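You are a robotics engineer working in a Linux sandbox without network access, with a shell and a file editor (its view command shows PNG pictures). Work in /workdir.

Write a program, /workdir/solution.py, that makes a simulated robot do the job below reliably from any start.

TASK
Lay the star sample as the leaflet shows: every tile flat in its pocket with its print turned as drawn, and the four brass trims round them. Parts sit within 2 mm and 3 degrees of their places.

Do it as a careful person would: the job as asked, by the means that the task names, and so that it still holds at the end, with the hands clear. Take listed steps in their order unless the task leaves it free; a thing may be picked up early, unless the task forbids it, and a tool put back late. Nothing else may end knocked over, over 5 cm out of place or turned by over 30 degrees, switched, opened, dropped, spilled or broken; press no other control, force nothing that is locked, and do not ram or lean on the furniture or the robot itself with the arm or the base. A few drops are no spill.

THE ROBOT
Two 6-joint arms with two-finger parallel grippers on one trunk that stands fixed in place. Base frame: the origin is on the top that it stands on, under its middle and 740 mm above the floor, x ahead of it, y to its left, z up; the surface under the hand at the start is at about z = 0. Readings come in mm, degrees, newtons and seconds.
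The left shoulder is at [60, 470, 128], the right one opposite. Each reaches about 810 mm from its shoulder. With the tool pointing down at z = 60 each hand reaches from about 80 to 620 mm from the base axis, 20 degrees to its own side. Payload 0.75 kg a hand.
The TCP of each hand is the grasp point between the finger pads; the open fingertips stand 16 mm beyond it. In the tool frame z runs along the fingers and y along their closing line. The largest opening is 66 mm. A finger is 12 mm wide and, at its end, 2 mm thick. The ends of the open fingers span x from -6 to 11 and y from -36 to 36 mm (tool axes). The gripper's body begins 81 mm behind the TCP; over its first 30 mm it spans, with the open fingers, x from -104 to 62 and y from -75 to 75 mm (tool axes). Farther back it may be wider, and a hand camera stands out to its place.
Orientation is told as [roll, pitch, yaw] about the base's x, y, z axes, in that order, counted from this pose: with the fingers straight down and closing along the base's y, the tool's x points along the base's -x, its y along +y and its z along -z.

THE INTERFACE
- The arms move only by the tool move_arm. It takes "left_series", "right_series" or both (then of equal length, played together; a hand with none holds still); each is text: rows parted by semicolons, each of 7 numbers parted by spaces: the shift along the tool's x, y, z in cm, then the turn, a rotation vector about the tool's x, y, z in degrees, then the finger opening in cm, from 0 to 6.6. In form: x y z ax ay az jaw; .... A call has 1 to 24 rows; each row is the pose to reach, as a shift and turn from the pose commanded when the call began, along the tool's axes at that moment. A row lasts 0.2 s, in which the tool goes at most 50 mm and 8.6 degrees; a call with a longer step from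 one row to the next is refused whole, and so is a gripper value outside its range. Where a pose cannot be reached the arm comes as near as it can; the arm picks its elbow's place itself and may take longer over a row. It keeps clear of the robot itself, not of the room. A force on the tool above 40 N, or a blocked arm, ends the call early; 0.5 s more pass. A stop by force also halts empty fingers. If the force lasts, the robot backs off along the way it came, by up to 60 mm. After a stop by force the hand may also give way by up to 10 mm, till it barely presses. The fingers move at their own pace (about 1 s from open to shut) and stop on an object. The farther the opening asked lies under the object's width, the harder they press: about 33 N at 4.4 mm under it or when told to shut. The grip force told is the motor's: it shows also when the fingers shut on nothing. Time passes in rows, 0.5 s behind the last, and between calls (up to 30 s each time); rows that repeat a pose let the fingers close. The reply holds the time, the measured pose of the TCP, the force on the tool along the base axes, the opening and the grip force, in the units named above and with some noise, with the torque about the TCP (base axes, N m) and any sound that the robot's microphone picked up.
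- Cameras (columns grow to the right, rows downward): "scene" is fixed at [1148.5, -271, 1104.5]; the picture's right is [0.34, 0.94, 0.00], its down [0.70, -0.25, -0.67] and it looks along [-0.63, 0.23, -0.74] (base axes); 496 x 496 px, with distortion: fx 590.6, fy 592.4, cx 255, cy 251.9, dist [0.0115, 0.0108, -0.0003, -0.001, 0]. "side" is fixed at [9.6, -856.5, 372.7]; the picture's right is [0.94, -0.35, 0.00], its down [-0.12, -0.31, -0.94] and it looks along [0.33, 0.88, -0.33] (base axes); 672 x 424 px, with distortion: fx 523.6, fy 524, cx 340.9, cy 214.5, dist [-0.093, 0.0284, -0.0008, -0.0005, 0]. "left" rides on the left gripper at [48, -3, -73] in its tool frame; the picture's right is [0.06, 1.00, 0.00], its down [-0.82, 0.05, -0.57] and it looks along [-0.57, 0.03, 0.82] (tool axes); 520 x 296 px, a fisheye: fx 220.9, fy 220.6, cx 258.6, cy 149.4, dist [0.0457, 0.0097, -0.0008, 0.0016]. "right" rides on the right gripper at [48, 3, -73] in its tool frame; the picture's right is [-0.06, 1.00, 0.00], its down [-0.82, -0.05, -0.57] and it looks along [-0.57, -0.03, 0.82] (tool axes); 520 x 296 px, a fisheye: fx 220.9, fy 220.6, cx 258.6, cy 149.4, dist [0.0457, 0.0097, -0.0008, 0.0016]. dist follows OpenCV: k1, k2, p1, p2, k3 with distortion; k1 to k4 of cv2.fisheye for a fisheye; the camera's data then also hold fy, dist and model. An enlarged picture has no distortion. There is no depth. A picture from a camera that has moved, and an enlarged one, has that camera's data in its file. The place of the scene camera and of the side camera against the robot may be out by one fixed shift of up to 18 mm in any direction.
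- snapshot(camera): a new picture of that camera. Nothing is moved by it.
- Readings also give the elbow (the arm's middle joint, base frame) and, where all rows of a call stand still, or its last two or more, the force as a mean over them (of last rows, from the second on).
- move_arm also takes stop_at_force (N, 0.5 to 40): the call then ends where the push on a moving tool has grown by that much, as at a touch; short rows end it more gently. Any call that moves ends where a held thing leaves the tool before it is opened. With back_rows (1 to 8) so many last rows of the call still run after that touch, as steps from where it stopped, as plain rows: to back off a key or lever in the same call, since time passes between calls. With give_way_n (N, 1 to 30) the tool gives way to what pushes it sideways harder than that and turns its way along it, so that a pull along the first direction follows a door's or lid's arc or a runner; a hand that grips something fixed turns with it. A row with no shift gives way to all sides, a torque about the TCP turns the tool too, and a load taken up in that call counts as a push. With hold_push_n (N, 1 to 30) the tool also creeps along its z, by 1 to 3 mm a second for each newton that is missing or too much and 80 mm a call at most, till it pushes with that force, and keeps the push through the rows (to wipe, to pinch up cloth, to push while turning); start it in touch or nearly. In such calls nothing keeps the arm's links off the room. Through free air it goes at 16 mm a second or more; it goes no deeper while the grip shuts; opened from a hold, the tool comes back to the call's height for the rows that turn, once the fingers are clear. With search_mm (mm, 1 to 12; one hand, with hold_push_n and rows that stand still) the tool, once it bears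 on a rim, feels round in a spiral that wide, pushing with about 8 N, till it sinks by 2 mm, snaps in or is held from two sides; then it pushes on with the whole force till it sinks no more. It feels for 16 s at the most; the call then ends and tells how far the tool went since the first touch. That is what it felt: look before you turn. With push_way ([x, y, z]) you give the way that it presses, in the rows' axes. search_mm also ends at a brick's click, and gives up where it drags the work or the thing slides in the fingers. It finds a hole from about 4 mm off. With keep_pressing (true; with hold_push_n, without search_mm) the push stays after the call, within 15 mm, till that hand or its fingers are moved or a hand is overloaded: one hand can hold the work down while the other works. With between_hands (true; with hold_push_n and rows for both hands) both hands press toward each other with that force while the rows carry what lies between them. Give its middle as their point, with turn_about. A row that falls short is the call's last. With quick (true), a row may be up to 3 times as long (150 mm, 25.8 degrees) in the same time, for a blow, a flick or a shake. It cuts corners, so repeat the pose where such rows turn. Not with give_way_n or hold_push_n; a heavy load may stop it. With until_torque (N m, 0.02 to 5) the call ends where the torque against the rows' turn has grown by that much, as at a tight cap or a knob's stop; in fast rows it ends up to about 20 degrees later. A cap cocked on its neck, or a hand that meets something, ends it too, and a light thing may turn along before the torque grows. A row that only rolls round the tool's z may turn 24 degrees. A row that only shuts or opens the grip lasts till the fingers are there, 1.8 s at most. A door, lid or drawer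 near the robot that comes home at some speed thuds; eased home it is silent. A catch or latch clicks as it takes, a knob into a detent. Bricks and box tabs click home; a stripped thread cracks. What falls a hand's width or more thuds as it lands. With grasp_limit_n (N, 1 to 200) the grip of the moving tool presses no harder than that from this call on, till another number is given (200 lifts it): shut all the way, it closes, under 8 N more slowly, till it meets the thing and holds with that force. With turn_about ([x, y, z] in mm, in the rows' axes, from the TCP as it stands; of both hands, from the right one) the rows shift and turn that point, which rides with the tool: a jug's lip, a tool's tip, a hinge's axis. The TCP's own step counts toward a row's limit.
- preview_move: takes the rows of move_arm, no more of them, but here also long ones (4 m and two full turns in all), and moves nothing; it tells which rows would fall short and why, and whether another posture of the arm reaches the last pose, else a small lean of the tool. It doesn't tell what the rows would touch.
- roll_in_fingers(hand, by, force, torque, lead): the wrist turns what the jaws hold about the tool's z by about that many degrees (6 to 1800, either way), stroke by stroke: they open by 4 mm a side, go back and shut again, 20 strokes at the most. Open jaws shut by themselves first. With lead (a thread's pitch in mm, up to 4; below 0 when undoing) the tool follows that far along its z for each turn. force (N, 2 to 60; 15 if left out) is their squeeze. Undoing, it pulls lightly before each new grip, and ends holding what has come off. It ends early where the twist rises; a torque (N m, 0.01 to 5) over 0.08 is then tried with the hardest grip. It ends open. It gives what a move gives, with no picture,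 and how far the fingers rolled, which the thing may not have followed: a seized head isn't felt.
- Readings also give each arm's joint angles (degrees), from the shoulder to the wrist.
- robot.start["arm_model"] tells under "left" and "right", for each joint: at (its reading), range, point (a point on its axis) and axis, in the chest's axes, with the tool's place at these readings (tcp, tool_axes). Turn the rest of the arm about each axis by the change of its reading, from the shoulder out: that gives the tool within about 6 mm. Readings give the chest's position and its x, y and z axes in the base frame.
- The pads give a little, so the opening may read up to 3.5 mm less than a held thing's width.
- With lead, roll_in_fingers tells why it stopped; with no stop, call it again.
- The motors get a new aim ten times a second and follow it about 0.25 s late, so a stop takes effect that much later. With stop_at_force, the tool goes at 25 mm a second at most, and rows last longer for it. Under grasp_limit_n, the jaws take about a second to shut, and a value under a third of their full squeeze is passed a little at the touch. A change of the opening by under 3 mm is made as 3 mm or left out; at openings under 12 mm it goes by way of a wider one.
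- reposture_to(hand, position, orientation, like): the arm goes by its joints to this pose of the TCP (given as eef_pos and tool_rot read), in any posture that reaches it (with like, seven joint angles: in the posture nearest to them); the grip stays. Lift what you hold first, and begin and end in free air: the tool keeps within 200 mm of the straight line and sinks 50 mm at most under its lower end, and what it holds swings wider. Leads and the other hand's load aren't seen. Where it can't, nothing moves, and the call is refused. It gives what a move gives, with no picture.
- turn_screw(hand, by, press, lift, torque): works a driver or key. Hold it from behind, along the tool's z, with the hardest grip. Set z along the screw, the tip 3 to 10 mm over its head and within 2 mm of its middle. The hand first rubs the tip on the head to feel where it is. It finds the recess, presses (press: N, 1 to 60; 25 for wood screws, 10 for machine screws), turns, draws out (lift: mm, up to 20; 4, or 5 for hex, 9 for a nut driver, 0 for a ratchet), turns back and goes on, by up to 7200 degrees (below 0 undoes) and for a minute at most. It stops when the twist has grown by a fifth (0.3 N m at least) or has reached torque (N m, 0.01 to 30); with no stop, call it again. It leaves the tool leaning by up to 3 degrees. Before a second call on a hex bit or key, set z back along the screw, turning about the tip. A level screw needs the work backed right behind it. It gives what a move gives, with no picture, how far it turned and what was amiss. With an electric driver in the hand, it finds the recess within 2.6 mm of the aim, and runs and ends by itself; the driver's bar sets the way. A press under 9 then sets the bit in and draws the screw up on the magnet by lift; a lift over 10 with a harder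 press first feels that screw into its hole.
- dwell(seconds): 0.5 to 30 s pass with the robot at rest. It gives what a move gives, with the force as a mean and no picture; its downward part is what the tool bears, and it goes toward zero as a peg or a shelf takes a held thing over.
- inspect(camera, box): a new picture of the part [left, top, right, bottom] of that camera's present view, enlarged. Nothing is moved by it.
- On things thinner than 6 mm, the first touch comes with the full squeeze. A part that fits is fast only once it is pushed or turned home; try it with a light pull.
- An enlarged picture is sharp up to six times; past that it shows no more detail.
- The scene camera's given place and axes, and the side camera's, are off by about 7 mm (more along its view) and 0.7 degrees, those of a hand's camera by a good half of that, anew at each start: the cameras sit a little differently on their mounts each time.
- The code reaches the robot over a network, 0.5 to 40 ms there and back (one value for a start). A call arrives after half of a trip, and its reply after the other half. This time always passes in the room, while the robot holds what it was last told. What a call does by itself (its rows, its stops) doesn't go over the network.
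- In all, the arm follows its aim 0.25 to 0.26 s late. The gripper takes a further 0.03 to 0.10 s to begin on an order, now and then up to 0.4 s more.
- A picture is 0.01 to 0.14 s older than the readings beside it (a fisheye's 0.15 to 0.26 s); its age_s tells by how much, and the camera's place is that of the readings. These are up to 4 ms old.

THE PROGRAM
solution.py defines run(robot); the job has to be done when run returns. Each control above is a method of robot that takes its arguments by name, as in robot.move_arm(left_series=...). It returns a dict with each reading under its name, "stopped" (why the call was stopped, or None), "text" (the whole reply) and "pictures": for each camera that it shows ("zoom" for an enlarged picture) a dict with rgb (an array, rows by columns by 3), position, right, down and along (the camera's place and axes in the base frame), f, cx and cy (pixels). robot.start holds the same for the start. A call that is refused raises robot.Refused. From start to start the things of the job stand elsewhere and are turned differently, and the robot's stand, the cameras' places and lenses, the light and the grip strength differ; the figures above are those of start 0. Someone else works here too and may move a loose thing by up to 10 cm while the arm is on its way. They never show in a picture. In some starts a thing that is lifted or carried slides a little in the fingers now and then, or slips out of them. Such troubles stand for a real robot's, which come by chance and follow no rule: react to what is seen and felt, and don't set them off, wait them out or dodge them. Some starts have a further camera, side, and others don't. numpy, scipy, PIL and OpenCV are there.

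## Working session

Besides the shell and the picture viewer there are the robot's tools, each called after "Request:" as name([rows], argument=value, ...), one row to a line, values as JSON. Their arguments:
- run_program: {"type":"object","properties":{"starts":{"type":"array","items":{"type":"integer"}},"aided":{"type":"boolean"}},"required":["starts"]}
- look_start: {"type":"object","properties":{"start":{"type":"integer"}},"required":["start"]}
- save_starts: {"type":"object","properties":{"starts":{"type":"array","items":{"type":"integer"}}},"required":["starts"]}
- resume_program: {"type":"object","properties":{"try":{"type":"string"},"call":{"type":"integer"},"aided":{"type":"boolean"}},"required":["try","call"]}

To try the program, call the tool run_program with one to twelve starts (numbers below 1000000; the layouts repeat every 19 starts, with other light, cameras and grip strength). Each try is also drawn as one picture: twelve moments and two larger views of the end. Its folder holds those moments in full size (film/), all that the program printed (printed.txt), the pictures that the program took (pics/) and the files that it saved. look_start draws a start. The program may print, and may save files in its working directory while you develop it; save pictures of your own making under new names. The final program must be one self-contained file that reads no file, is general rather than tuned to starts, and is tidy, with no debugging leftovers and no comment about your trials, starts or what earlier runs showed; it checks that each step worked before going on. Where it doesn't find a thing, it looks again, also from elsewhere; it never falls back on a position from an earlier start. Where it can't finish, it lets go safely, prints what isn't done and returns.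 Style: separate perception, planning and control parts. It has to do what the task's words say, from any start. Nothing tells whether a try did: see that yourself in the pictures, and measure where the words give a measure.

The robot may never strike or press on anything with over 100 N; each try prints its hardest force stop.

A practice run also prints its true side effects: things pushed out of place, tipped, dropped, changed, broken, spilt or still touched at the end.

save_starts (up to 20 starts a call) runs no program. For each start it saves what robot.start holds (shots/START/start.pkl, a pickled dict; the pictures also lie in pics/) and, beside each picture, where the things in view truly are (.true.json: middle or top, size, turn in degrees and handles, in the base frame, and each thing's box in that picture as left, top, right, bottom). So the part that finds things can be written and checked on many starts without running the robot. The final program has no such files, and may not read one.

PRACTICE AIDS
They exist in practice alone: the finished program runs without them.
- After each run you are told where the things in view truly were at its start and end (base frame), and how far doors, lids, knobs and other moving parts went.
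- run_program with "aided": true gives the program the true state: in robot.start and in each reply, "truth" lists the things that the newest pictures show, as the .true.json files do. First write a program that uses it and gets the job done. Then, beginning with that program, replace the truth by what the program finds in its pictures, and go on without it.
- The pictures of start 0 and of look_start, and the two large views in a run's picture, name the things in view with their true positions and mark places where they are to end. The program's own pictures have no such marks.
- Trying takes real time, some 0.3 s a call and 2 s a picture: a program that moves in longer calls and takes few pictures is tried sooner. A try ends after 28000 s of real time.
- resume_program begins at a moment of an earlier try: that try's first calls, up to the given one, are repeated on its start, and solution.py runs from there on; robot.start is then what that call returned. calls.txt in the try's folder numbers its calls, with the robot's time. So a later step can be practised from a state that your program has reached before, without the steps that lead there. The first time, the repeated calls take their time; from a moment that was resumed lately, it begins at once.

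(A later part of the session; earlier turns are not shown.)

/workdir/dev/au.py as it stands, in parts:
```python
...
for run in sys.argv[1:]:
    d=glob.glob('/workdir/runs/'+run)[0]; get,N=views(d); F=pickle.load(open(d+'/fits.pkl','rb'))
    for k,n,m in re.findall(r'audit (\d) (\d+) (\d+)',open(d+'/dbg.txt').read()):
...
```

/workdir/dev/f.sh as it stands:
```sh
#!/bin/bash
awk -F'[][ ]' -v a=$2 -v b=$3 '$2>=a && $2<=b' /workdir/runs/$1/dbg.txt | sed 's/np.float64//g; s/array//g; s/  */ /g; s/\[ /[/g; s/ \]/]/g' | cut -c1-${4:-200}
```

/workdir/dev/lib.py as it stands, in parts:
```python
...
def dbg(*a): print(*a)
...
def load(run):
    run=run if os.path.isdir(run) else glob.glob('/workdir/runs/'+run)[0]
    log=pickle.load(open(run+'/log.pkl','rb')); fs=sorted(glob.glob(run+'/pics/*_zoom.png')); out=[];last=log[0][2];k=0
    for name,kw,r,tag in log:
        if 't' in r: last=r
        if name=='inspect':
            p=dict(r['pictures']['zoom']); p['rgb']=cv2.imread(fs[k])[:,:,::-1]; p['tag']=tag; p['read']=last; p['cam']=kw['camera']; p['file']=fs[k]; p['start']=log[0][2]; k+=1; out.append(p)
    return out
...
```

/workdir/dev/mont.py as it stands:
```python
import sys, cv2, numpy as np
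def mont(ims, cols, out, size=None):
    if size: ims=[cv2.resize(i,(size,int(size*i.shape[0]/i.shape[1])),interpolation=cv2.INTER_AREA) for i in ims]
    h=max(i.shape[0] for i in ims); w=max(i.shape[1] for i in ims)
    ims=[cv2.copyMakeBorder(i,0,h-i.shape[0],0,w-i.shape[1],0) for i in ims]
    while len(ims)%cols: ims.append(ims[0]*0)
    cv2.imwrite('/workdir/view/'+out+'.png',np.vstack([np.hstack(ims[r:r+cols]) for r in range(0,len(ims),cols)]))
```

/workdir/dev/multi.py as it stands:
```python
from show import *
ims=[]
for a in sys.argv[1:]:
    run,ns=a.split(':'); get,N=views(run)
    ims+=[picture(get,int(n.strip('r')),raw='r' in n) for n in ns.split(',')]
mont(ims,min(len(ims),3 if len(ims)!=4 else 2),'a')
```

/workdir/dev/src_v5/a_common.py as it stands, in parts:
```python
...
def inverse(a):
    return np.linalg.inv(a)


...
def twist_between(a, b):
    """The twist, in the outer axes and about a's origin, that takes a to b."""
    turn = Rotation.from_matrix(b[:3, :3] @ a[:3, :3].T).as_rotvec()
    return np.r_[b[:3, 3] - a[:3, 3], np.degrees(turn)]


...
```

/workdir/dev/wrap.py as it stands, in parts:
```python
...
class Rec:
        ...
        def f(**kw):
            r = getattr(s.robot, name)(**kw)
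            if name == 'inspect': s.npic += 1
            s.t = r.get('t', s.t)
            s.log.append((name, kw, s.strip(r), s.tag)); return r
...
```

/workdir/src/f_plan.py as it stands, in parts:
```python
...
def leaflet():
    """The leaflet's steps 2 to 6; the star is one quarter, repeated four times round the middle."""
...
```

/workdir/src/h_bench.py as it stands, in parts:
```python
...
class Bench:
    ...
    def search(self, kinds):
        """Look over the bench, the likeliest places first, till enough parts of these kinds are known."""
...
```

View /workdir/view/a.png

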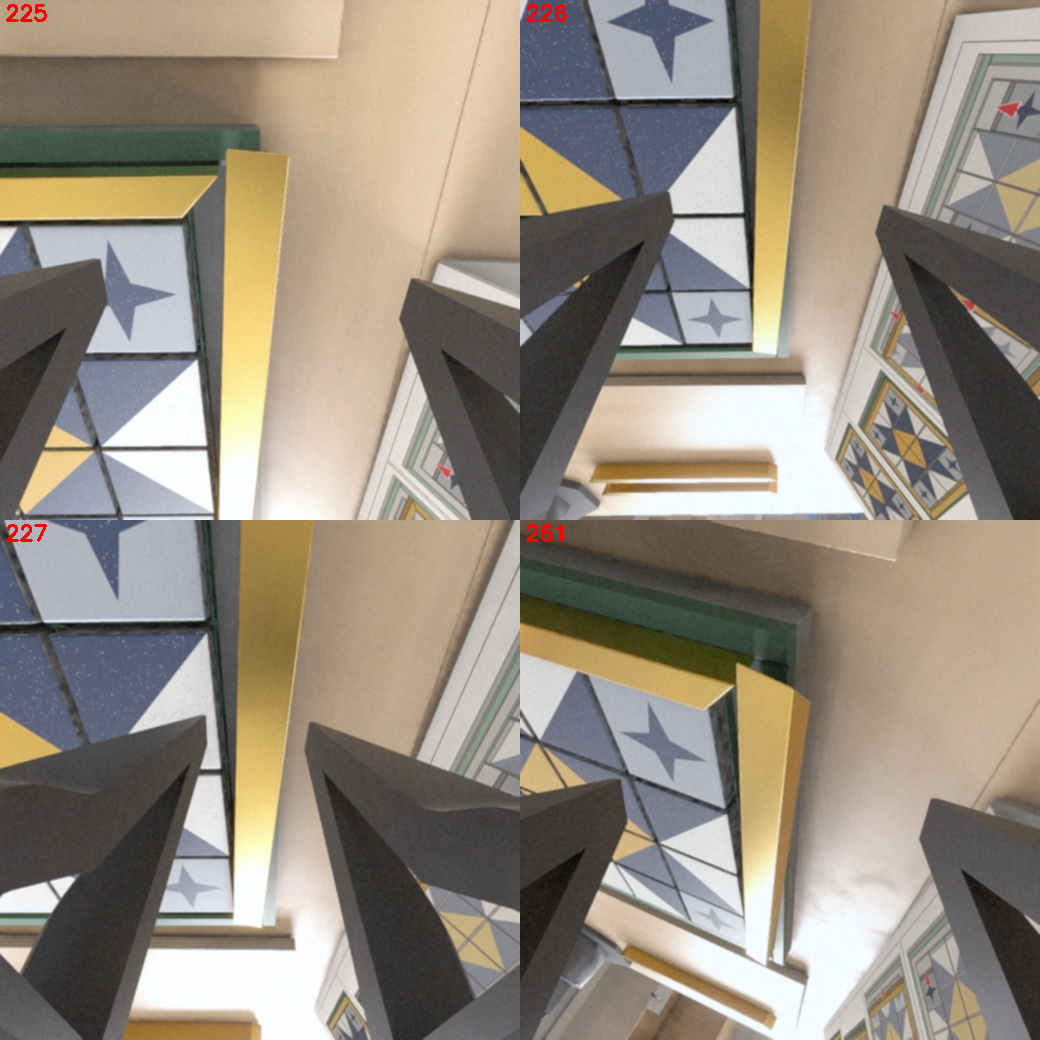

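```bash
cd /workdir/dev; F() { ./f.sh $1 $2 $3 300 | sed 's/held \([0-9.]*\) seen.*grid \([0-9.]*\) \[[^]]*\]/h\1 g\2/; s/mm from the grid.s middle//' | cut -c1-${4:-200}; }; F 028_start28 395 462 | grep -v STAND; F 028_start28 530 546; echo; F 028_start26 470 640 | grep -v "part [01]\|lifted\|over"
```

```text
[396 p163 t568] miss [-0.09 -0. -0.77 0.07 0.38 -0.19] h0.82 g0.92
[399 p164 t571] misfit [0.66 1.08] [-0.44 -0.84 0.39 0.32 0.48 0.19] grid 0.89 [1.27 0.37 1.44 0.11]
[402 p165 t580] study [330. -326.66] 5820/0.98/1/0 5778/0.97/1/0 5126/0.89/0/0 5040/0.83/0/0 5008/0.85/0/0 4719/0.68/0/-0 (([330.36, -327.56, 19.59]), (180.0), ([-0., 0., 1.]))
[404 p166 t583] study [345. -278.66] 5971/0.93/1/0 5890/0.92/1/0 5262/0.79/0/-0 5176/0.82/0/0 4742/0.70/0/0 4571/0.62/0/-0 (([343.64, -278.28, 19.14]), (178.9), ([-0., 0., 1.]))
[407 p167 t593] study [297. 403.34] 6159/0.99/1/0 6142/0.98/1/0 5408/0.88/0/-0 5318/0.86/0/-0 4865/0.67/0/0 4536/0.46/0/0 (([298.42, 402.4 , 19.51]), (179.9), ([0., 0., 1.]))
[409 p168 t597] study [294. 481.34] 6621/0.55/1/-90 6451/0.96/1/-0 6435/0.96/1/-0 6351/0.58/0/90 5967/0.47/1/-90 5673/0.80/0/0 (([294.94, 479.45, 9.]), (-22.6), ([0., -1., 0.]))
[411 p169 t605] lost part 0.35 [-0.27 -0.64 -0.03 -0. -0.01 0.17]
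[411 p169 t605] MISHAP a trim part is not where it was
[418 p171 t615] study [292.94 483.45] 6417/0.57/0/90 6343/0.97/1/-0 6343/0.97/1/-0 5774/0.47/1/-90 5667/0.83/0/-0 5666/0.46/0/90 None
[420 p172 t618] study [289.94 483.45] 6608/0.56/1/-90 6500/0.95/1/-0 6315/0.95/1/-0 6210/0.51/0/90 5843/0.48/1/-90 5810/0.46/0/90 (([285.8 , 483.21, 6.3]), (-22.6), ([-0.01, -1. , 0.]))
[420 p172 t618] FOUND ('trim', ([285.8 , 483.21, 6.3]), -23, 0)
[423 p173 t627] lost part 0.37 [-0.25 -0.52 0.21 -0.03 -0.06 0.09]
[423 p173 t627] MISHAP a trim part is not where it was
[431 p175 t638] study [289.8 484.21] 6468/0.59/1/-90 6466/0.98/1/-0 6466/0.98/1/-0 6243/0.53/0/90 5988/0.47/1/-90 5910/0.47/0/90 (([284.57, 483.97, 7.39]), (-22.5), ([-0.01, -1. , 0.]))
[431 p175 t638] FOUND ('trim', ([284.57, 483.97, 7.39]), -23, 0)
[433 p176 t647] lost part 0.49 [-0.17 -0.34 0.09 -0.01 -0.04 0.21]
[433 p176 t647] MISHAP a trim part is not where it was
[440 p178 t658] study [294.57 481.97] 6503/0.55/1/-90 6441/0.96/1/-0 6411/0.57/0/90 6375/0.96/1/-0 5923/0.47/1/-90 5676/0.81/0/0 (([292.68, 480.53, 7.65]), (-22.6), ([-0., -1., 0.]))
[440 p178 t658] FOUND ('trim', ([292.68, 480.53, 7.65]), -23, 0)
[443 p179 t667] lost part 0.34 [-0.32 -0.77 -0.33 0.03 0.07 0.1]
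[443 p179 t667] MISHAP a trim part is not where it was
[450 p181 t678] study [293.68 481.53] 6617/0.55/1/-90 6464/0.96/1/-0 6462/0.96/1/-0 6305/0.55/0/90 6158/0.47/1/-90 5971/0.47/0/90 (([293.17, 480.11, 8.27]), (-22.5), ([-0., -1., 0.]))
[450 p181 t678] FOUND ('trim', ([293.17, 480.11, 8.27]), -23, 0)
[452 p182 t687] lost part 0.37 [-0.28 -0.69 -0.04 -0. -0. 0.09]
[452 p182 t687] MISHAP a trim part is not where it was
[459 p184 t697] study [291.17 484.11] 6394/0.95/1/-0 6376/0.95/1/-0 6249/0.53/0/90 5830/0.47/1/-90 5780/0.47/0/90 5675/0.80/0/-0 (([291.85, 483.42, 17.68]), (-22.6), ([-0., -0., 1.]))
[459 p184 t697] FOUND ('trim', ([291.85, 483.42, 17.68]), -23, 0)
[459 p184 t697] left the trim of step 6 at (114, -0)  from [291.84 483.42 8.68] yaw 0 lean 0 gap 7.0 shift -25 slot yaw -84
[461 p185 t703] end part 1.00 seen [-4.86 0.27 -3.45 -0.43 -1.03 -0.17] -> [-3.71 -0.12 -0.52] z 0.8 tilt 3.5
[530 p218 t778] pushed [-0.11 0.93 -0.4 -0.1 0.19 -0.22] h0.99 g0.87 bottom 16.6 [-0.7 -0.2 -3.]
[534 p219 t786] misfit [1.36 0.74] [-0.53 0.47 0.47 -0. 0.59 0.23] grid 0.98 [0.07 -0.01 -0.06 -0.01]
[534 p219 t786] right the trim of step 6 at (-114, 0)  from [343.66 -278.28 10.14] yaw 180 lean 10 gap 7.0 shift 0 slot yaw -84
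[537 p220 t794] lost part 0.00 [0. 0. 0. 0. 0. 0.]
[537 p220 t794] MISHAP a trim part is not where it was
[545 p222 t810] study [344.64 -214.28] 6282/0.95/1/-0 6263/0.96/1/-0 5562/0.88/0/0 5432/0.84/0/0 5255/0.81/0/0 4916/0.62/0/0 (([345.7 , -215.68, 18.76]), (178.2), ([-0., -0., 1.]))
[545 p222 t810] FOUND ('trim', ([345.7 , -215.68, 18.76]), 178, 0)
[545 p222 t810] right the trim of step 6 at (-114, 0)  from [345.72 -215.68 9.76] yaw 180 lean 10 gap 7.0 shift 0 slot yaw -84

[476 p198 t679] gripped 11.0 [3.35 0. 29.5] [1.13 0.5 0.94 0.4 0.69 0.6] [0.8 0.4 0.]
[482 p201 t687] miss [0.72 1.13 -14.21 0.13 0.01 0.15] h0.93 g0.82
[484 p202 t689] miss [0.3 -0.22 0.92 -0.24 0.04 -0.13] h0.96 g0.81
[485 p203 t689] miss [0.52 -3.62 -1.6 -0.26 -0.01 -0.15] h0.96 g0.82
[487 p204 t690] miss [-0.69 -0.15 -0.12 0.6 0.25 -0.13] h0.96 g0.77
[488 p205 t690] miss [-0.58 -0.14 -6.38 0.57 0.22 -0.1] h0.94 g0.77
[490 p206 t692] miss [-0.33 0.45 -3.28 0.39 0.07 0.01] h0.96 g0.76
[492 p207 t693] miss [0.89 0.07 -1.74 0.25 -0.13 0.1] h0.96 g0.76
[494 p208 t694] miss [-0.04 0.63 -1.76 0.24 0.03 0.04] h0.92 g0.81
[496 p209 t696] miss [0.71 0.69 -0.28 0. -0.09 0.12] h0.94 g0.81
[498 p210 t697] pushed [0.84 -0.45 -0.38 -0.2 -0.02 0.2] h0.94 g0.83 bottom 15.3 [-0.5 0.7 -2.]
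[502 p211 t704] misfit [0.74 1.36] [0.2 0.62 0.33 -0. -0.38 0.16] grid 0.90 [-0.07 -0.13 -0.05 -0.02]
[502 p211 t704] NOT SEATED
[507 p213 t715] study [320.21 126.95] 7065/0.97/1/0 6501/0.85/0/0 6498/0.67/1/-0 6126/0.47/0/-0 5635/0.71/1/-12 5360/0.52/0/-24 (([319.32, 125.73, 23.]), (-4.9), ([-0., 0., 1.]))
[507 p213 t715] left the trim of step 6 at (0, 114)  from [319.32 125.73 14.] yaw 0 lean 0 gap 5.0 shift 0 slot yaw -5
[516 p217 t729] gripped 11.0 [2.43 -0. 29.96] [0.8 0.5 0.77 0.4 0.44 0.6] [0.2 0.5 0.4]
[522 p220 t734] miss [-2.03 0.45 -13.48 0.01 0.26 0.26] h0.93 g0.82
[524 p221 t736] miss [0.22 -0.12 1.36 -0.13 -0.18 -0.11] h0.93 g0.81
[525 p222 t736] miss [0.68 -3.93 -1.07 -0.21 -0.09 -0.12] h0.96 g0.81
[527 p223 t738] miss [-0.07 1. -1.17 0.81 0.14 -0.23] h0.99 g0.85
[529 p224 t739] miss [0.6 -1.17 -0.79 0.37 0.14 0.03] h0.96 g0.81
[531 p225 t740] miss [0.45 0.75 -0.84 0.81 0.15 -0.13] h0.99 g0.85
[532 p226 t740] miss [0.42 0.69 -7.53 0.73 0.15 -0.13] h0.99 g0.87
[534 p227 t742] miss [-0.95 0.94 -3.9 0.63 0.01 -0.17] h0.91 g0.82
[536 p228 t743] miss [-0.79 0.75 -3.92 0.52 -0.02 0.01] h0.93 g0.82
[536 p228 t743] MISHAP the hand has come down on something
[548 p230 t762] study [320.07 127.34] 7132/0.92/1/0 6548/0.85/0/0 6295/0.56/1/-0 6246/0.48/0/-0 6148/0.95/1/-12 5848/0.60/0/-12 (([318.37, 125.67, 23.]), (-4.7), ([-0., 0., 1.]))
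[548 p230 t762] FOUND ('trim', ([318.37, 125.67, 23.]), -5, 0)
[551 p231 t770] misfit [0.24 1.38] [-0.4 0.46 0.18 0. -0.33 0.29] grid 0.92 [-0.12 -0.23 -0.05 -0.01]
[551 p231 t770] NOT SEATED
[556 p233 t781] study [319.6 126.84] 6871/0.73/1/0 6718/0.71/0/-0 6632/0.85/0/0 6414/0.54/1/-0 5929/0.95/1/-12 5483/0.50/0/-24 (([318.42, 125.59, 23.]), (-4.7), ([-0., 0., 1.]))
[556 p233 t781] left the trim of step 6 at (0, 114)  from [318.42 125.59 14.] yaw 180 lean 0 gap 5.0 shift 0 slot yaw 175
[566 p237 t796] gripped 11.0 [2.31 0. 29.54] [0.79 0.5 0.83 0.4 0.45 0.6] [-0.7 0.5 0.4]
[572 p240 t801] miss [1.52 1.88 -12.7 0.05 0.17 0.1] h0.99 g0.85
[574 p241 t803] miss [-0.18 -0.02 0.92 -0.72 0.2 0.03] h0.99 g0.76
[575 p242 t803] miss [-0.22 3.34 -1.62 -0.63 0.15 0.12] h0.99 g0.77
[577 p243 t804] miss [-1.85 -0.59 -0.32 0.17 -0.02 0.33] h0.99 g0.77
[579 p244 t806] miss [-0.95 -1.5 -0.34 -0.27 -0.07 0.06] h0.99 g0.82
[581 p245 t807] miss [-1.09 0.47 -0.45 0.3 -0.04 0.21] h0.99 g0.75
[583 p246 t808] miss [0.77 -0.56 -0.52 -0.07 -0.47 0.07] h0.99 g0.80
[584 p247 t808] miss [0.65 -0.51 -7.47 -0.15 -0.42 0.09] h0.99 g0.79
[586 p248 t810] miss [0.98 -1.43 -4.6 -0.17 -0.26 0.01] h0.97 g0.74
[588 p249 t811] miss [0.66 -1.03 -4.43 -0.05 -0.19 -0.02] h0.97 g0.75
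[588 p249 t811] MISHAP the hand has come down on something
[600 p251 t830] study [319.62 126.46] 7082/0.96/1/0 6531/0.84/0/0 6260/0.72/0/-12 6171/0.49/1/0 6018/0.42/0/-0 6017/0.96/1/-12 (([319.95, 125.17, 23.]), (-4.7), ([0., 0., 1.]))
[600 p251 t830] FOUND ('trim', ([319.95, 125.17, 23.]), -5, 0)
[603 p252 t839] misfit [1.39 1.03] [1.01 0.11 0.13 -0. -0.36 0.29] grid 0.91 [-0.14 -0.19 -0.05 0.01]
[603 p252 t839] right the trim of step 6 at (-0, -114)  from [340.68 -326.91 11.79] yaw 180 lean 0 gap 7.0 shift 0 slot yaw -5
[614 p256 t856] gripped 11.0 [2.21 0. 27.82] [0.82 0.5 1. 0.4 0.54 0.6] [0.4 0. -0.6]
[620 p259 t863] miss [-0.48 1.77 -13.98 0.21 -0.03 0.07] h0.99 g0.85
[622 p260 t865] miss [-0.2 0.5 0.54 1.15 -0.08 0.1] h0.99 g0.73
[623 p261 t865] miss [0.15 4.48 -1.87 1.14 -0.11 0.12] h0.99 g0.73
[625 p262 t867] miss [0.3 0.36 0.62 0.18 -0.17 0.02] h0.99 g0.83
[626 p263 t867] miss [0.29 0.71 -3.73 0.13 -0.1 0.02] h0.99 g0.84
[628 p264 t869] miss [-0.35 -0.2 -1.52 -0.05 -0.02 0.04] h0.99 g0.82
[630 p265 t870] miss [-0.23 -0.14 -1.3 -0. -0.01 0.05] h0.99 g0.82
[632 p266 t871] miss [0.03 0.21 -1.03 -0.04 0.06 0.17] h0.99 g0.83
[634 p267 t873] pushed [-0.39 0.7 -1. 0.02 0.09 0.17] h0.99 g0.83 bottom 17.6 [-0.2 0.2 -1.6]
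```

```bash
cd /workdir/dev; cat > t21.py <<'EOF'
from lib import *
import re
S=[s for s in leaflet() if s.kind=='trim']
for run in sorted(glob.glob('/workdir/runs/02[78]*')):
    if not os.path.exists(run+'/dbg.txt'): continue
    F=pickle.load(open(run+'/fits.pkl','rb')); hold={f['n']:f['hold'] for f in F if f.get('hold') is not None}
    tool={f['n']:(f['tool'],f['things'][0][1]) for f in F if f['things'] and f['things'][0][0]=='grid'}
    on=False; seq=[]
    for l in open(run+'/dbg.txt'):
        n=int(re.search(r' p(-?\d+)',l).group(1))
        if ' of step ' in l: on='the trim' in l; seq=[]
        if on and 'held' in l and ('miss' in l or 'pushed' in l) and n in tool and n in hold:
            T,G=tool[n]; P=T@hold[n]; s=min(S,key=lambda s:np.linalg.norm((G@s.pose-P)[:3,3])); d=twist_between(np.eye(4),inverse(G@s.pose)@P)
            if d[2]<5.8: seq.append(('P' if 'pushed' in l else '')+'(%.1f %.1f %.1f)'%tuple(d[:3]))
        if on and seq and ('misfit' in l or 'MISHAP' in l):
            m=re.search(r'misfit \[([^]]*)\]',l)
            if len(seq)>4 or not m or float(m.group(1).split()[1])>1.2: print(run[-11:],n,*(seq if len(seq)<8 else seq[:4]+['..']+seq[-3:]),m.group(1) if m else l[l.index('MISHAP')+7:-1])
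            seq=[]
EOF
python3 t21.py; ./f.sh 028_start29 600 830 300 | grep -E "misfit|study|MISHAP"; ./f.sh 028_start24 170 212 300 | cut -c1-200
```

```text
027_start19 184 (1.3 -0.2 4.3) (1.1 0.1 3.9) the hand has come down on something
027_start23 205 (0.7 0.7 3.9) (-1.0 -0.3 4.1) (0.5 0.3 2.2) (0.3 0.4 -0.1) P(0.8 0.8 0.8) 0.68 0.71
027_start23 221 (-0.1 1.3 5.5) (0.1 1.5 5.6) (-1.1 0.1 4.6) (-0.4 0.4 3.6) (-1.0 -0.4 2.3) P(-0.1 0.2 2.3) 1.94 0.64
027_start23 248 (1.4 0.2 3.3) (1.2 -0.3 4.7) (-0.9 1.8 5.6) (1.8 -0.4 5.7) .. (0.6 -0.4 -0.3) (-0.1 -0.1 2.2) P(0.9 -0.1 2.3) 0.58 0.67
027_start23 270 (0.4 -0.4 3.2) (-0.4 0.6 0.6) (0.2 -0.3 1.1) (0.5 0.2 1.0) P(-0.8 0.7 1.1) 0.05 1.65
027_start23 291 (-0.8 -0.4 3.6) (-0.1 -0.8 3.4) (-1.0 0.1 1.4) P(-1.0 0.5 1.1) 0.05 1.66
027_start23 315 (1.5 -1.1 5.3) (-0.6 0.2 0.7) (-0.4 0.3 1.2) (-0.3 -0.1 1.0) P(-0.3 0.4 1.0) 0.05 1.71
027_start23 334 (-0.7 -0.3 2.1) P(-0.7 -0.2 2.2) 0.05 1.74
027_start23 353 (-0.5 -0.0 1.8) P(-0.9 0.2 2.2) 0.07 1.44
027_start34 229 (-0.5 0.3 5.7) (-0.3 0.7 5.6) (-0.4 -1.1 2.9) (-0.4 0.4 1.2) P(-0.3 0.3 1.3) 0.11 0.82
027_start35 239 (-0.9 -0.2 5.2) (-0.1 0.0 4.1) (-0.7 0.5 2.0) (-0.4 -0.4 2.1) (-0.5 0.6 0.8) P(-2.1 0.5 1.3) 0.1  0.76
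028_start18 185 (0.7 -0.0 5.6) (0.5 -0.2 5.7) (0.3 -0.7 3.7) (-0.6 -0.4 2.3) P(-0.3 0.4 2.3) 1.21 0.96
028_start18 212 (1.2 0.7 3.7) (1.3 0.6 3.8) (1.2 0.8 4.0) (1.2 0.8 4.0) .. (1.4 0.2 3.2) (1.5 0.2 3.1) (1.6 0.1 3.0) the hand does not settle
028_start18 324 (-0.3 -0.3 3.7) (-0.0 0.3 1.0) P(0.0 0.3 -0.0) 0.68 1.69
028_start18 342 (-0.1 0.1 -0.2) P(0.3 0.2 0.1) 0.43 1.62
028_start22 211 (-1.1 -0.2 5.7) (0.9 0.9 4.0) (0.6 0.2 3.8) (0.3 -0.0 2.8) (0.8 0.5 2.4) P(0.5 0.6 -0.5) 0.83 0.38
028_start22 243 (-0.6 -0.5 3.7) (-0.8 -0.9 3.8) (-0.1 -0.1 3.8) (0.7 0.7 0.2) (-0.0 0.1 0.3) P(0.7 0.7 0.6) 0.13 0.77
028_start24 210 (0.3 -0.2 4.1) (0.3 -0.3 3.9) (0.3 -0.3 3.8) (0.4 -0.4 3.8) .. (0.5 -0.1 3.5) (0.5 -0.1 3.5) (0.5 -0.1 3.4) the hand does not settle
028_start24 257 (-0.2 1.9 4.8) (0.3 0.3 5.1) (1.3 -0.5 3.6) (1.2 -0.4 3.6) .. (0.7 -0.2 3.3) (0.8 -0.1 3.2) (0.7 -0.1 3.1) the hand does not settle
028_start26 211 (0.4 -0.0 4.1) (-0.9 0.4 2.7) (0.1 -0.2 2.7) (-0.7 -0.2 1.2) P(-0.8 0.5 1.3) 0.74 1.36
028_start26 228 (1.1 -0.7 4.2) (0.8 -0.4 4.0) the hand has come down on something
028_start26 249 (1.1 -0.9 4.7) (0.7 -0.5 4.7) the hand has come down on something
028_start28 203 (-1.4 -0.5 4.9) (-0.2 0.4 5.2) (-0.9 -0.2 5.5) (0.6 1.0 5.7) (-1.3 -0.5 -1.2) (-1.0 -0.4 0.5) P(1.1 -0.0 0.8) 0.27 0.78
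028_start29 216 (-2.3 -0.9 5.2) (-1.6 0.6 5.8) (-1.3 -0.0 5.1) (2.2 0.5 2.9) (-0.8 0.5 1.2) P(-1.0 0.3 0.5) 1.29 0.27
028_start29 249 (-1.3 0.6 5.6) (0.1 0.8 3.6) (-0.6 -0.2 3.5) (-0.5 0.6 3.3) P(-0.6 0.9 3.4) 0.09 0.53
028_start29 266 (-0.5 0.0 4.6) (0.4 0.5 1.0) P(0.1 0.6 1.3) 0.25 1.66
028_start29 284 (-1.1 -0.4 3.3) (0.2 0.4 0.8) P(0.3 0.4 1.0) 0.25 1.64
028_start29 302 (-1.0 0.2 3.4) (0.7 0.2 0.9) P(0.3 0.2 0.9) 0.29 1.7 
028_start30 230 (-1.3 0.5 4.0) (-0.4 -0.4 2.8) (-0.2 -0.3 3.1) (-0.1 0.0 3.3) .. (0.8 0.1 2.1) (0.2 0.9 -0.6) P(0.0 0.9 0.4) 1.12 0.93
028_start30 268 (-0.2 -0.8 2.7) (-0.2 -0.5 1.4) (0.0 -0.4 1.6) (0.0 -0.5 1.0) (-0.1 0.2 1.0) P(1.0 0.5 1.2) 0.2  1.28
028_start31 211 (-0.3 0.2 3.9) (-0.5 0.5 3.4) P(-0.9 1.4 3.5) 0.6  1.31
028_start31 245 (1.0 -0.0 5.7) (-0.1 -0.3 2.4) (0.8 -0.6 1.4) (-0.7 0.2 0.8) P(-0.8 0.2 0.5) 0.11 0.69
028_start40 213 (0.3 0.4 1.4) (0.2 0.5 1.5) (0.7 0.6 1.4) (0.1 0.4 1.4) .. (0.5 0.4 1.6) (0.7 0.4 1.6) P(0.7 0.9 1.6) 1.19 1.  
028_start40 233 (-0.6 0.0 3.2) (-0.3 -0.4 3.2) (-0.2 0.4 3.1) (0.4 0.1 2.5) P(-1.9 0.9 1.8) 1.49 1.21
028_start40 267 (-0.4 0.6 5.7) (-0.7 0.4 5.7) (-0.3 -0.9 3.8) (0.1 0.1 2.0) P(0.2 0.4 2.2) 0.11 0.75
[633 p266 t903] misfit [0.25 1.66] [0. 1.02 0.33 -0. 0.07 -0.24] grid 0.89 [-0.15 -0.07 0.03 0.01]
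[637 p268 t908] study [317.84 -107.22] 6336/0.98/1/-0 6301/1.00/1/0 5575/0.81/1/-0 5275/0.80/0/0 4947/0.76/1/-12 4565/0.84/1/-12 (([317.83, -107.75, 23.]), (179.9), ([0., -0., 1.]))
[670 p284 t944] misfit [0.25 1.64] [0. 1.05 0.35 -0. 0.07 -0.21] grid 0.87 [-0.08 -0.09 0.04 0.01]
[674 p286 t948] study [317.84 -107.25] 6368/0.99/1/-0 6351/1.00/1/0 5547/0.77/1/-0 5312/0.81/0/0 4761/0.79/1/-12 4634/0.88/1/-12 (([317.85, -107.78, 23.]), (179.9), ([-0., -0., 1.]))
[707 p302 t984] misfit [0.29 1.7] [0. 1. 0.35 -0. 0.11 -0.25] grid 0.89 [-0.16 -0.04 0.04 0.]
[711 p304 t990] study [317.83 -107.2] 6340/1.00/1/0 6314/0.98/1/-0 5452/0.78/1/-0 5174/0.75/0/0 4783/0.73/1/-12 4495/0.71/1/-12 (([320.23, -107.76, 23.]), (-0.1), ([0., 0., 1.]))
[731 p313 t1020] MISHAP the hand has come down on something
[744 p315 t1044] study [317.32 -107.15] 6819/0.98/1/-0 6799/1.00/1/-0 5801/0.77/1/-0 5539/0.76/0/0 4948/0.72/0/-12 4789/0.73/1/-12 (([317.33, -107.53, 23.]), (179.9), ([0., -0., 1.]))
[746 p316 t1048] misfit [7.02 1.66] [6.06 0.97 -0.15 -0. -0.89 -0.61] grid 0.89 [-0.17 -0.06 0.03 -0.]
[752 p318 t1064] study [317.94 -107.19] 6400/0.98/1/-0 6396/1.00/1/0 5448/0.78/0/0 5422/0.81/0/-0 5100/0.77/1/-12 4657/0.78/1/-12 (([317.96, -107.58, 23.]), (179.9), ([0., -0., 1.]))
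[793 p338 t1106] misfit [0.16 0.97] [0. 0.73 0.23 -0. 0.02 -0.07] grid 0.89 [-0.11 -0.11 0.01 0.]
[174 p70 t273] lost part 0.05 [2.24 -0.02 -0.35 -0. 0.1 -0.03]
[174 p70 t273] MISHAP a point part is not where it was
[179 p71 t283] FOUND ('point', ([251.35, -272.27, 21.04]), 174, 0)
[179 p71 t283] right the point tile of step 3 at (80, -27) mm from the grid's middle from [251.35 -272.32 15.04] yaw 270 lean 18 gap 7.0 shift 0 slot yaw -83
[182 p72 t291] above part 1.00 seen [-0.42 0.96 -1.47 0.33 0.4 -0.15] -> [-0.35 0.98 -1.45] z 13.6 tilt 0.0
[184 p73 t293] miss [-1.03 0.59 -12.39 -0.02 0.05 -0.09] part 1.00 seen [-0.08 0.09 -0.52 0.3 0.02 -0.08] -> [-0.08 0.04 -0.43] z 13.2 tilt 0.0
[186 p74 t295] miss [-0.61 -0.32 -0.31 -0.12 0.15 0.26] part 1.00 seen [-0.21 0.19 -0.07 0.33 0.05 -0.07] -> [-0.19 0.13 -0.03] z 13.1 tilt 0.0
[187 p74 t296] gripped 48.9 [0.51 0. 24.39] [0.25 0.5 0.32 0.4 0.38 0.6] [0.3 1.7 0.8]
[189 p75 t299] lifted held 1.00 seen [-0.08 0.06 0.09 -0. -0.32 -0.12] -> [-0.02 0.07 0.04 -0.04]
[192 p76 t306] over held 0.96 seen [0.02 0.02 0.27 -0.02 0.34 -0.06] -> [0.03 0.02 0.13 0.03] grid 0.90 [-1.13 1.18 -0.41 0.11]
[194 p77 t308] miss [-1.71 1.16 -10.76 0.08 0.24 -0.12] held 0.93 seen [-0.09 0.07 0.46 -0.02 0.55 -0.03] -> [-0.05 0.04 0.19 0.07] grid 0.86 [-0.1 0.35 0.16 -0.01]
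[196 p78 t310] miss [-0.88 -0.13 -4.39 0.13 0.22 -0.11] held 0.98 seen [-0.06 0.07 0.44 -0.03 0.6 -0.06] -> [-0.04 0.05 0.21 0.08] grid 0.83 [0.19 0.15 -1.15 -0.04]
[198 p79 t312] miss [0.19 0.33 -3.1 0.41 0.1 -0.24] held 0.96 seen [-0.13 0.1 0.52 -0.04 0.62 -0.07] -> [-0.08 0.07 0.24 0.09] grid 0.83 [0.2 0.24 1.25 0.03]
[198 p79 t312] MISHAP the hand has come down on something
[209 p80 t332] FOUND ('point', ([251.18, -269.11, 19.81]), 174, 1)
[209 p80 t332] right the point tile of step 3 at (-80, -26) mm from the grid's middle from [251.12 -269.17 13.81] yaw 270 lean 0 gap 7.0 shift 0 slot yaw 7
[211 p81 t335] above part 0.99 seen [0.2 -0.71 0.3 0.82 -0.17 0.06] -> [0.25 -0.75 0.34] z 14.1 tilt 0.0
```

```bash
cd /workdir/dev; python3 t19.py 028_start{18,26,29,30,31,40} 2>&1 | sed 's/  */ /g; s/\[ /[/g; s/ \]/]/g; s/_start/_/' | grep -E "NS|1\.[23][0-9]*\] inner"; python3 multi.py 028_start29:266,r266 028_start18:324 028_start26:211,r211 028_start18:r324
```

```text
028_18 324 cam [-4. -62. 215.] old [0.68 1.69] inner [nan nan nan] outer [1.45 0.94 0.82] NS
028_18 342 cam [-4. -62. 216.] old [0.43 1.62] inner [nan nan nan] outer [1.26 0.93 0.6] NS
028_26 211 cam [2. -65. 215.] old [0.74 1.36] inner [nan nan nan] outer [0.6 1.27 1.2] NS
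028_26 231 cam [2. -65. 217.] old [0.17 1.36] inner [nan nan nan] outer [0.22 0.9 0.96] NS
028_29 266 cam [-0. -54. 214.] old [0.25 1.66] inner [nan nan nan] outer [1.35 0.41 0.67] NS
028_29 284 cam [-1. -55. 215.] old [0.25 1.64] inner [nan nan nan] outer [1.27 0.42 0.9] NS
028_29 302 cam [0. -54. 213.] old [0.29 1.7] inner [nan nan nan] outer [1.47 0.43 0.68] NS
028_29 316 cam [0. -53. 212.] old [0.32 1.38] inner [nan nan nan] outer [1.24 0.12 0.42] NS
028_30 268 cam [1. -65. 219.] old [0.2 1.28] inner [nan nan nan] outer [0.88 0.2 0.2] 
028_31 211 cam [0. -61. 224.] old [0.6 1.31] inner [nan nan nan] outer [1.21 1.2 0.2] 
028_40 233 cam [3. -61. 220.] old [1.49 1.21] inner [nan nan nan] outer [1.26 1.34 1.21] 
```

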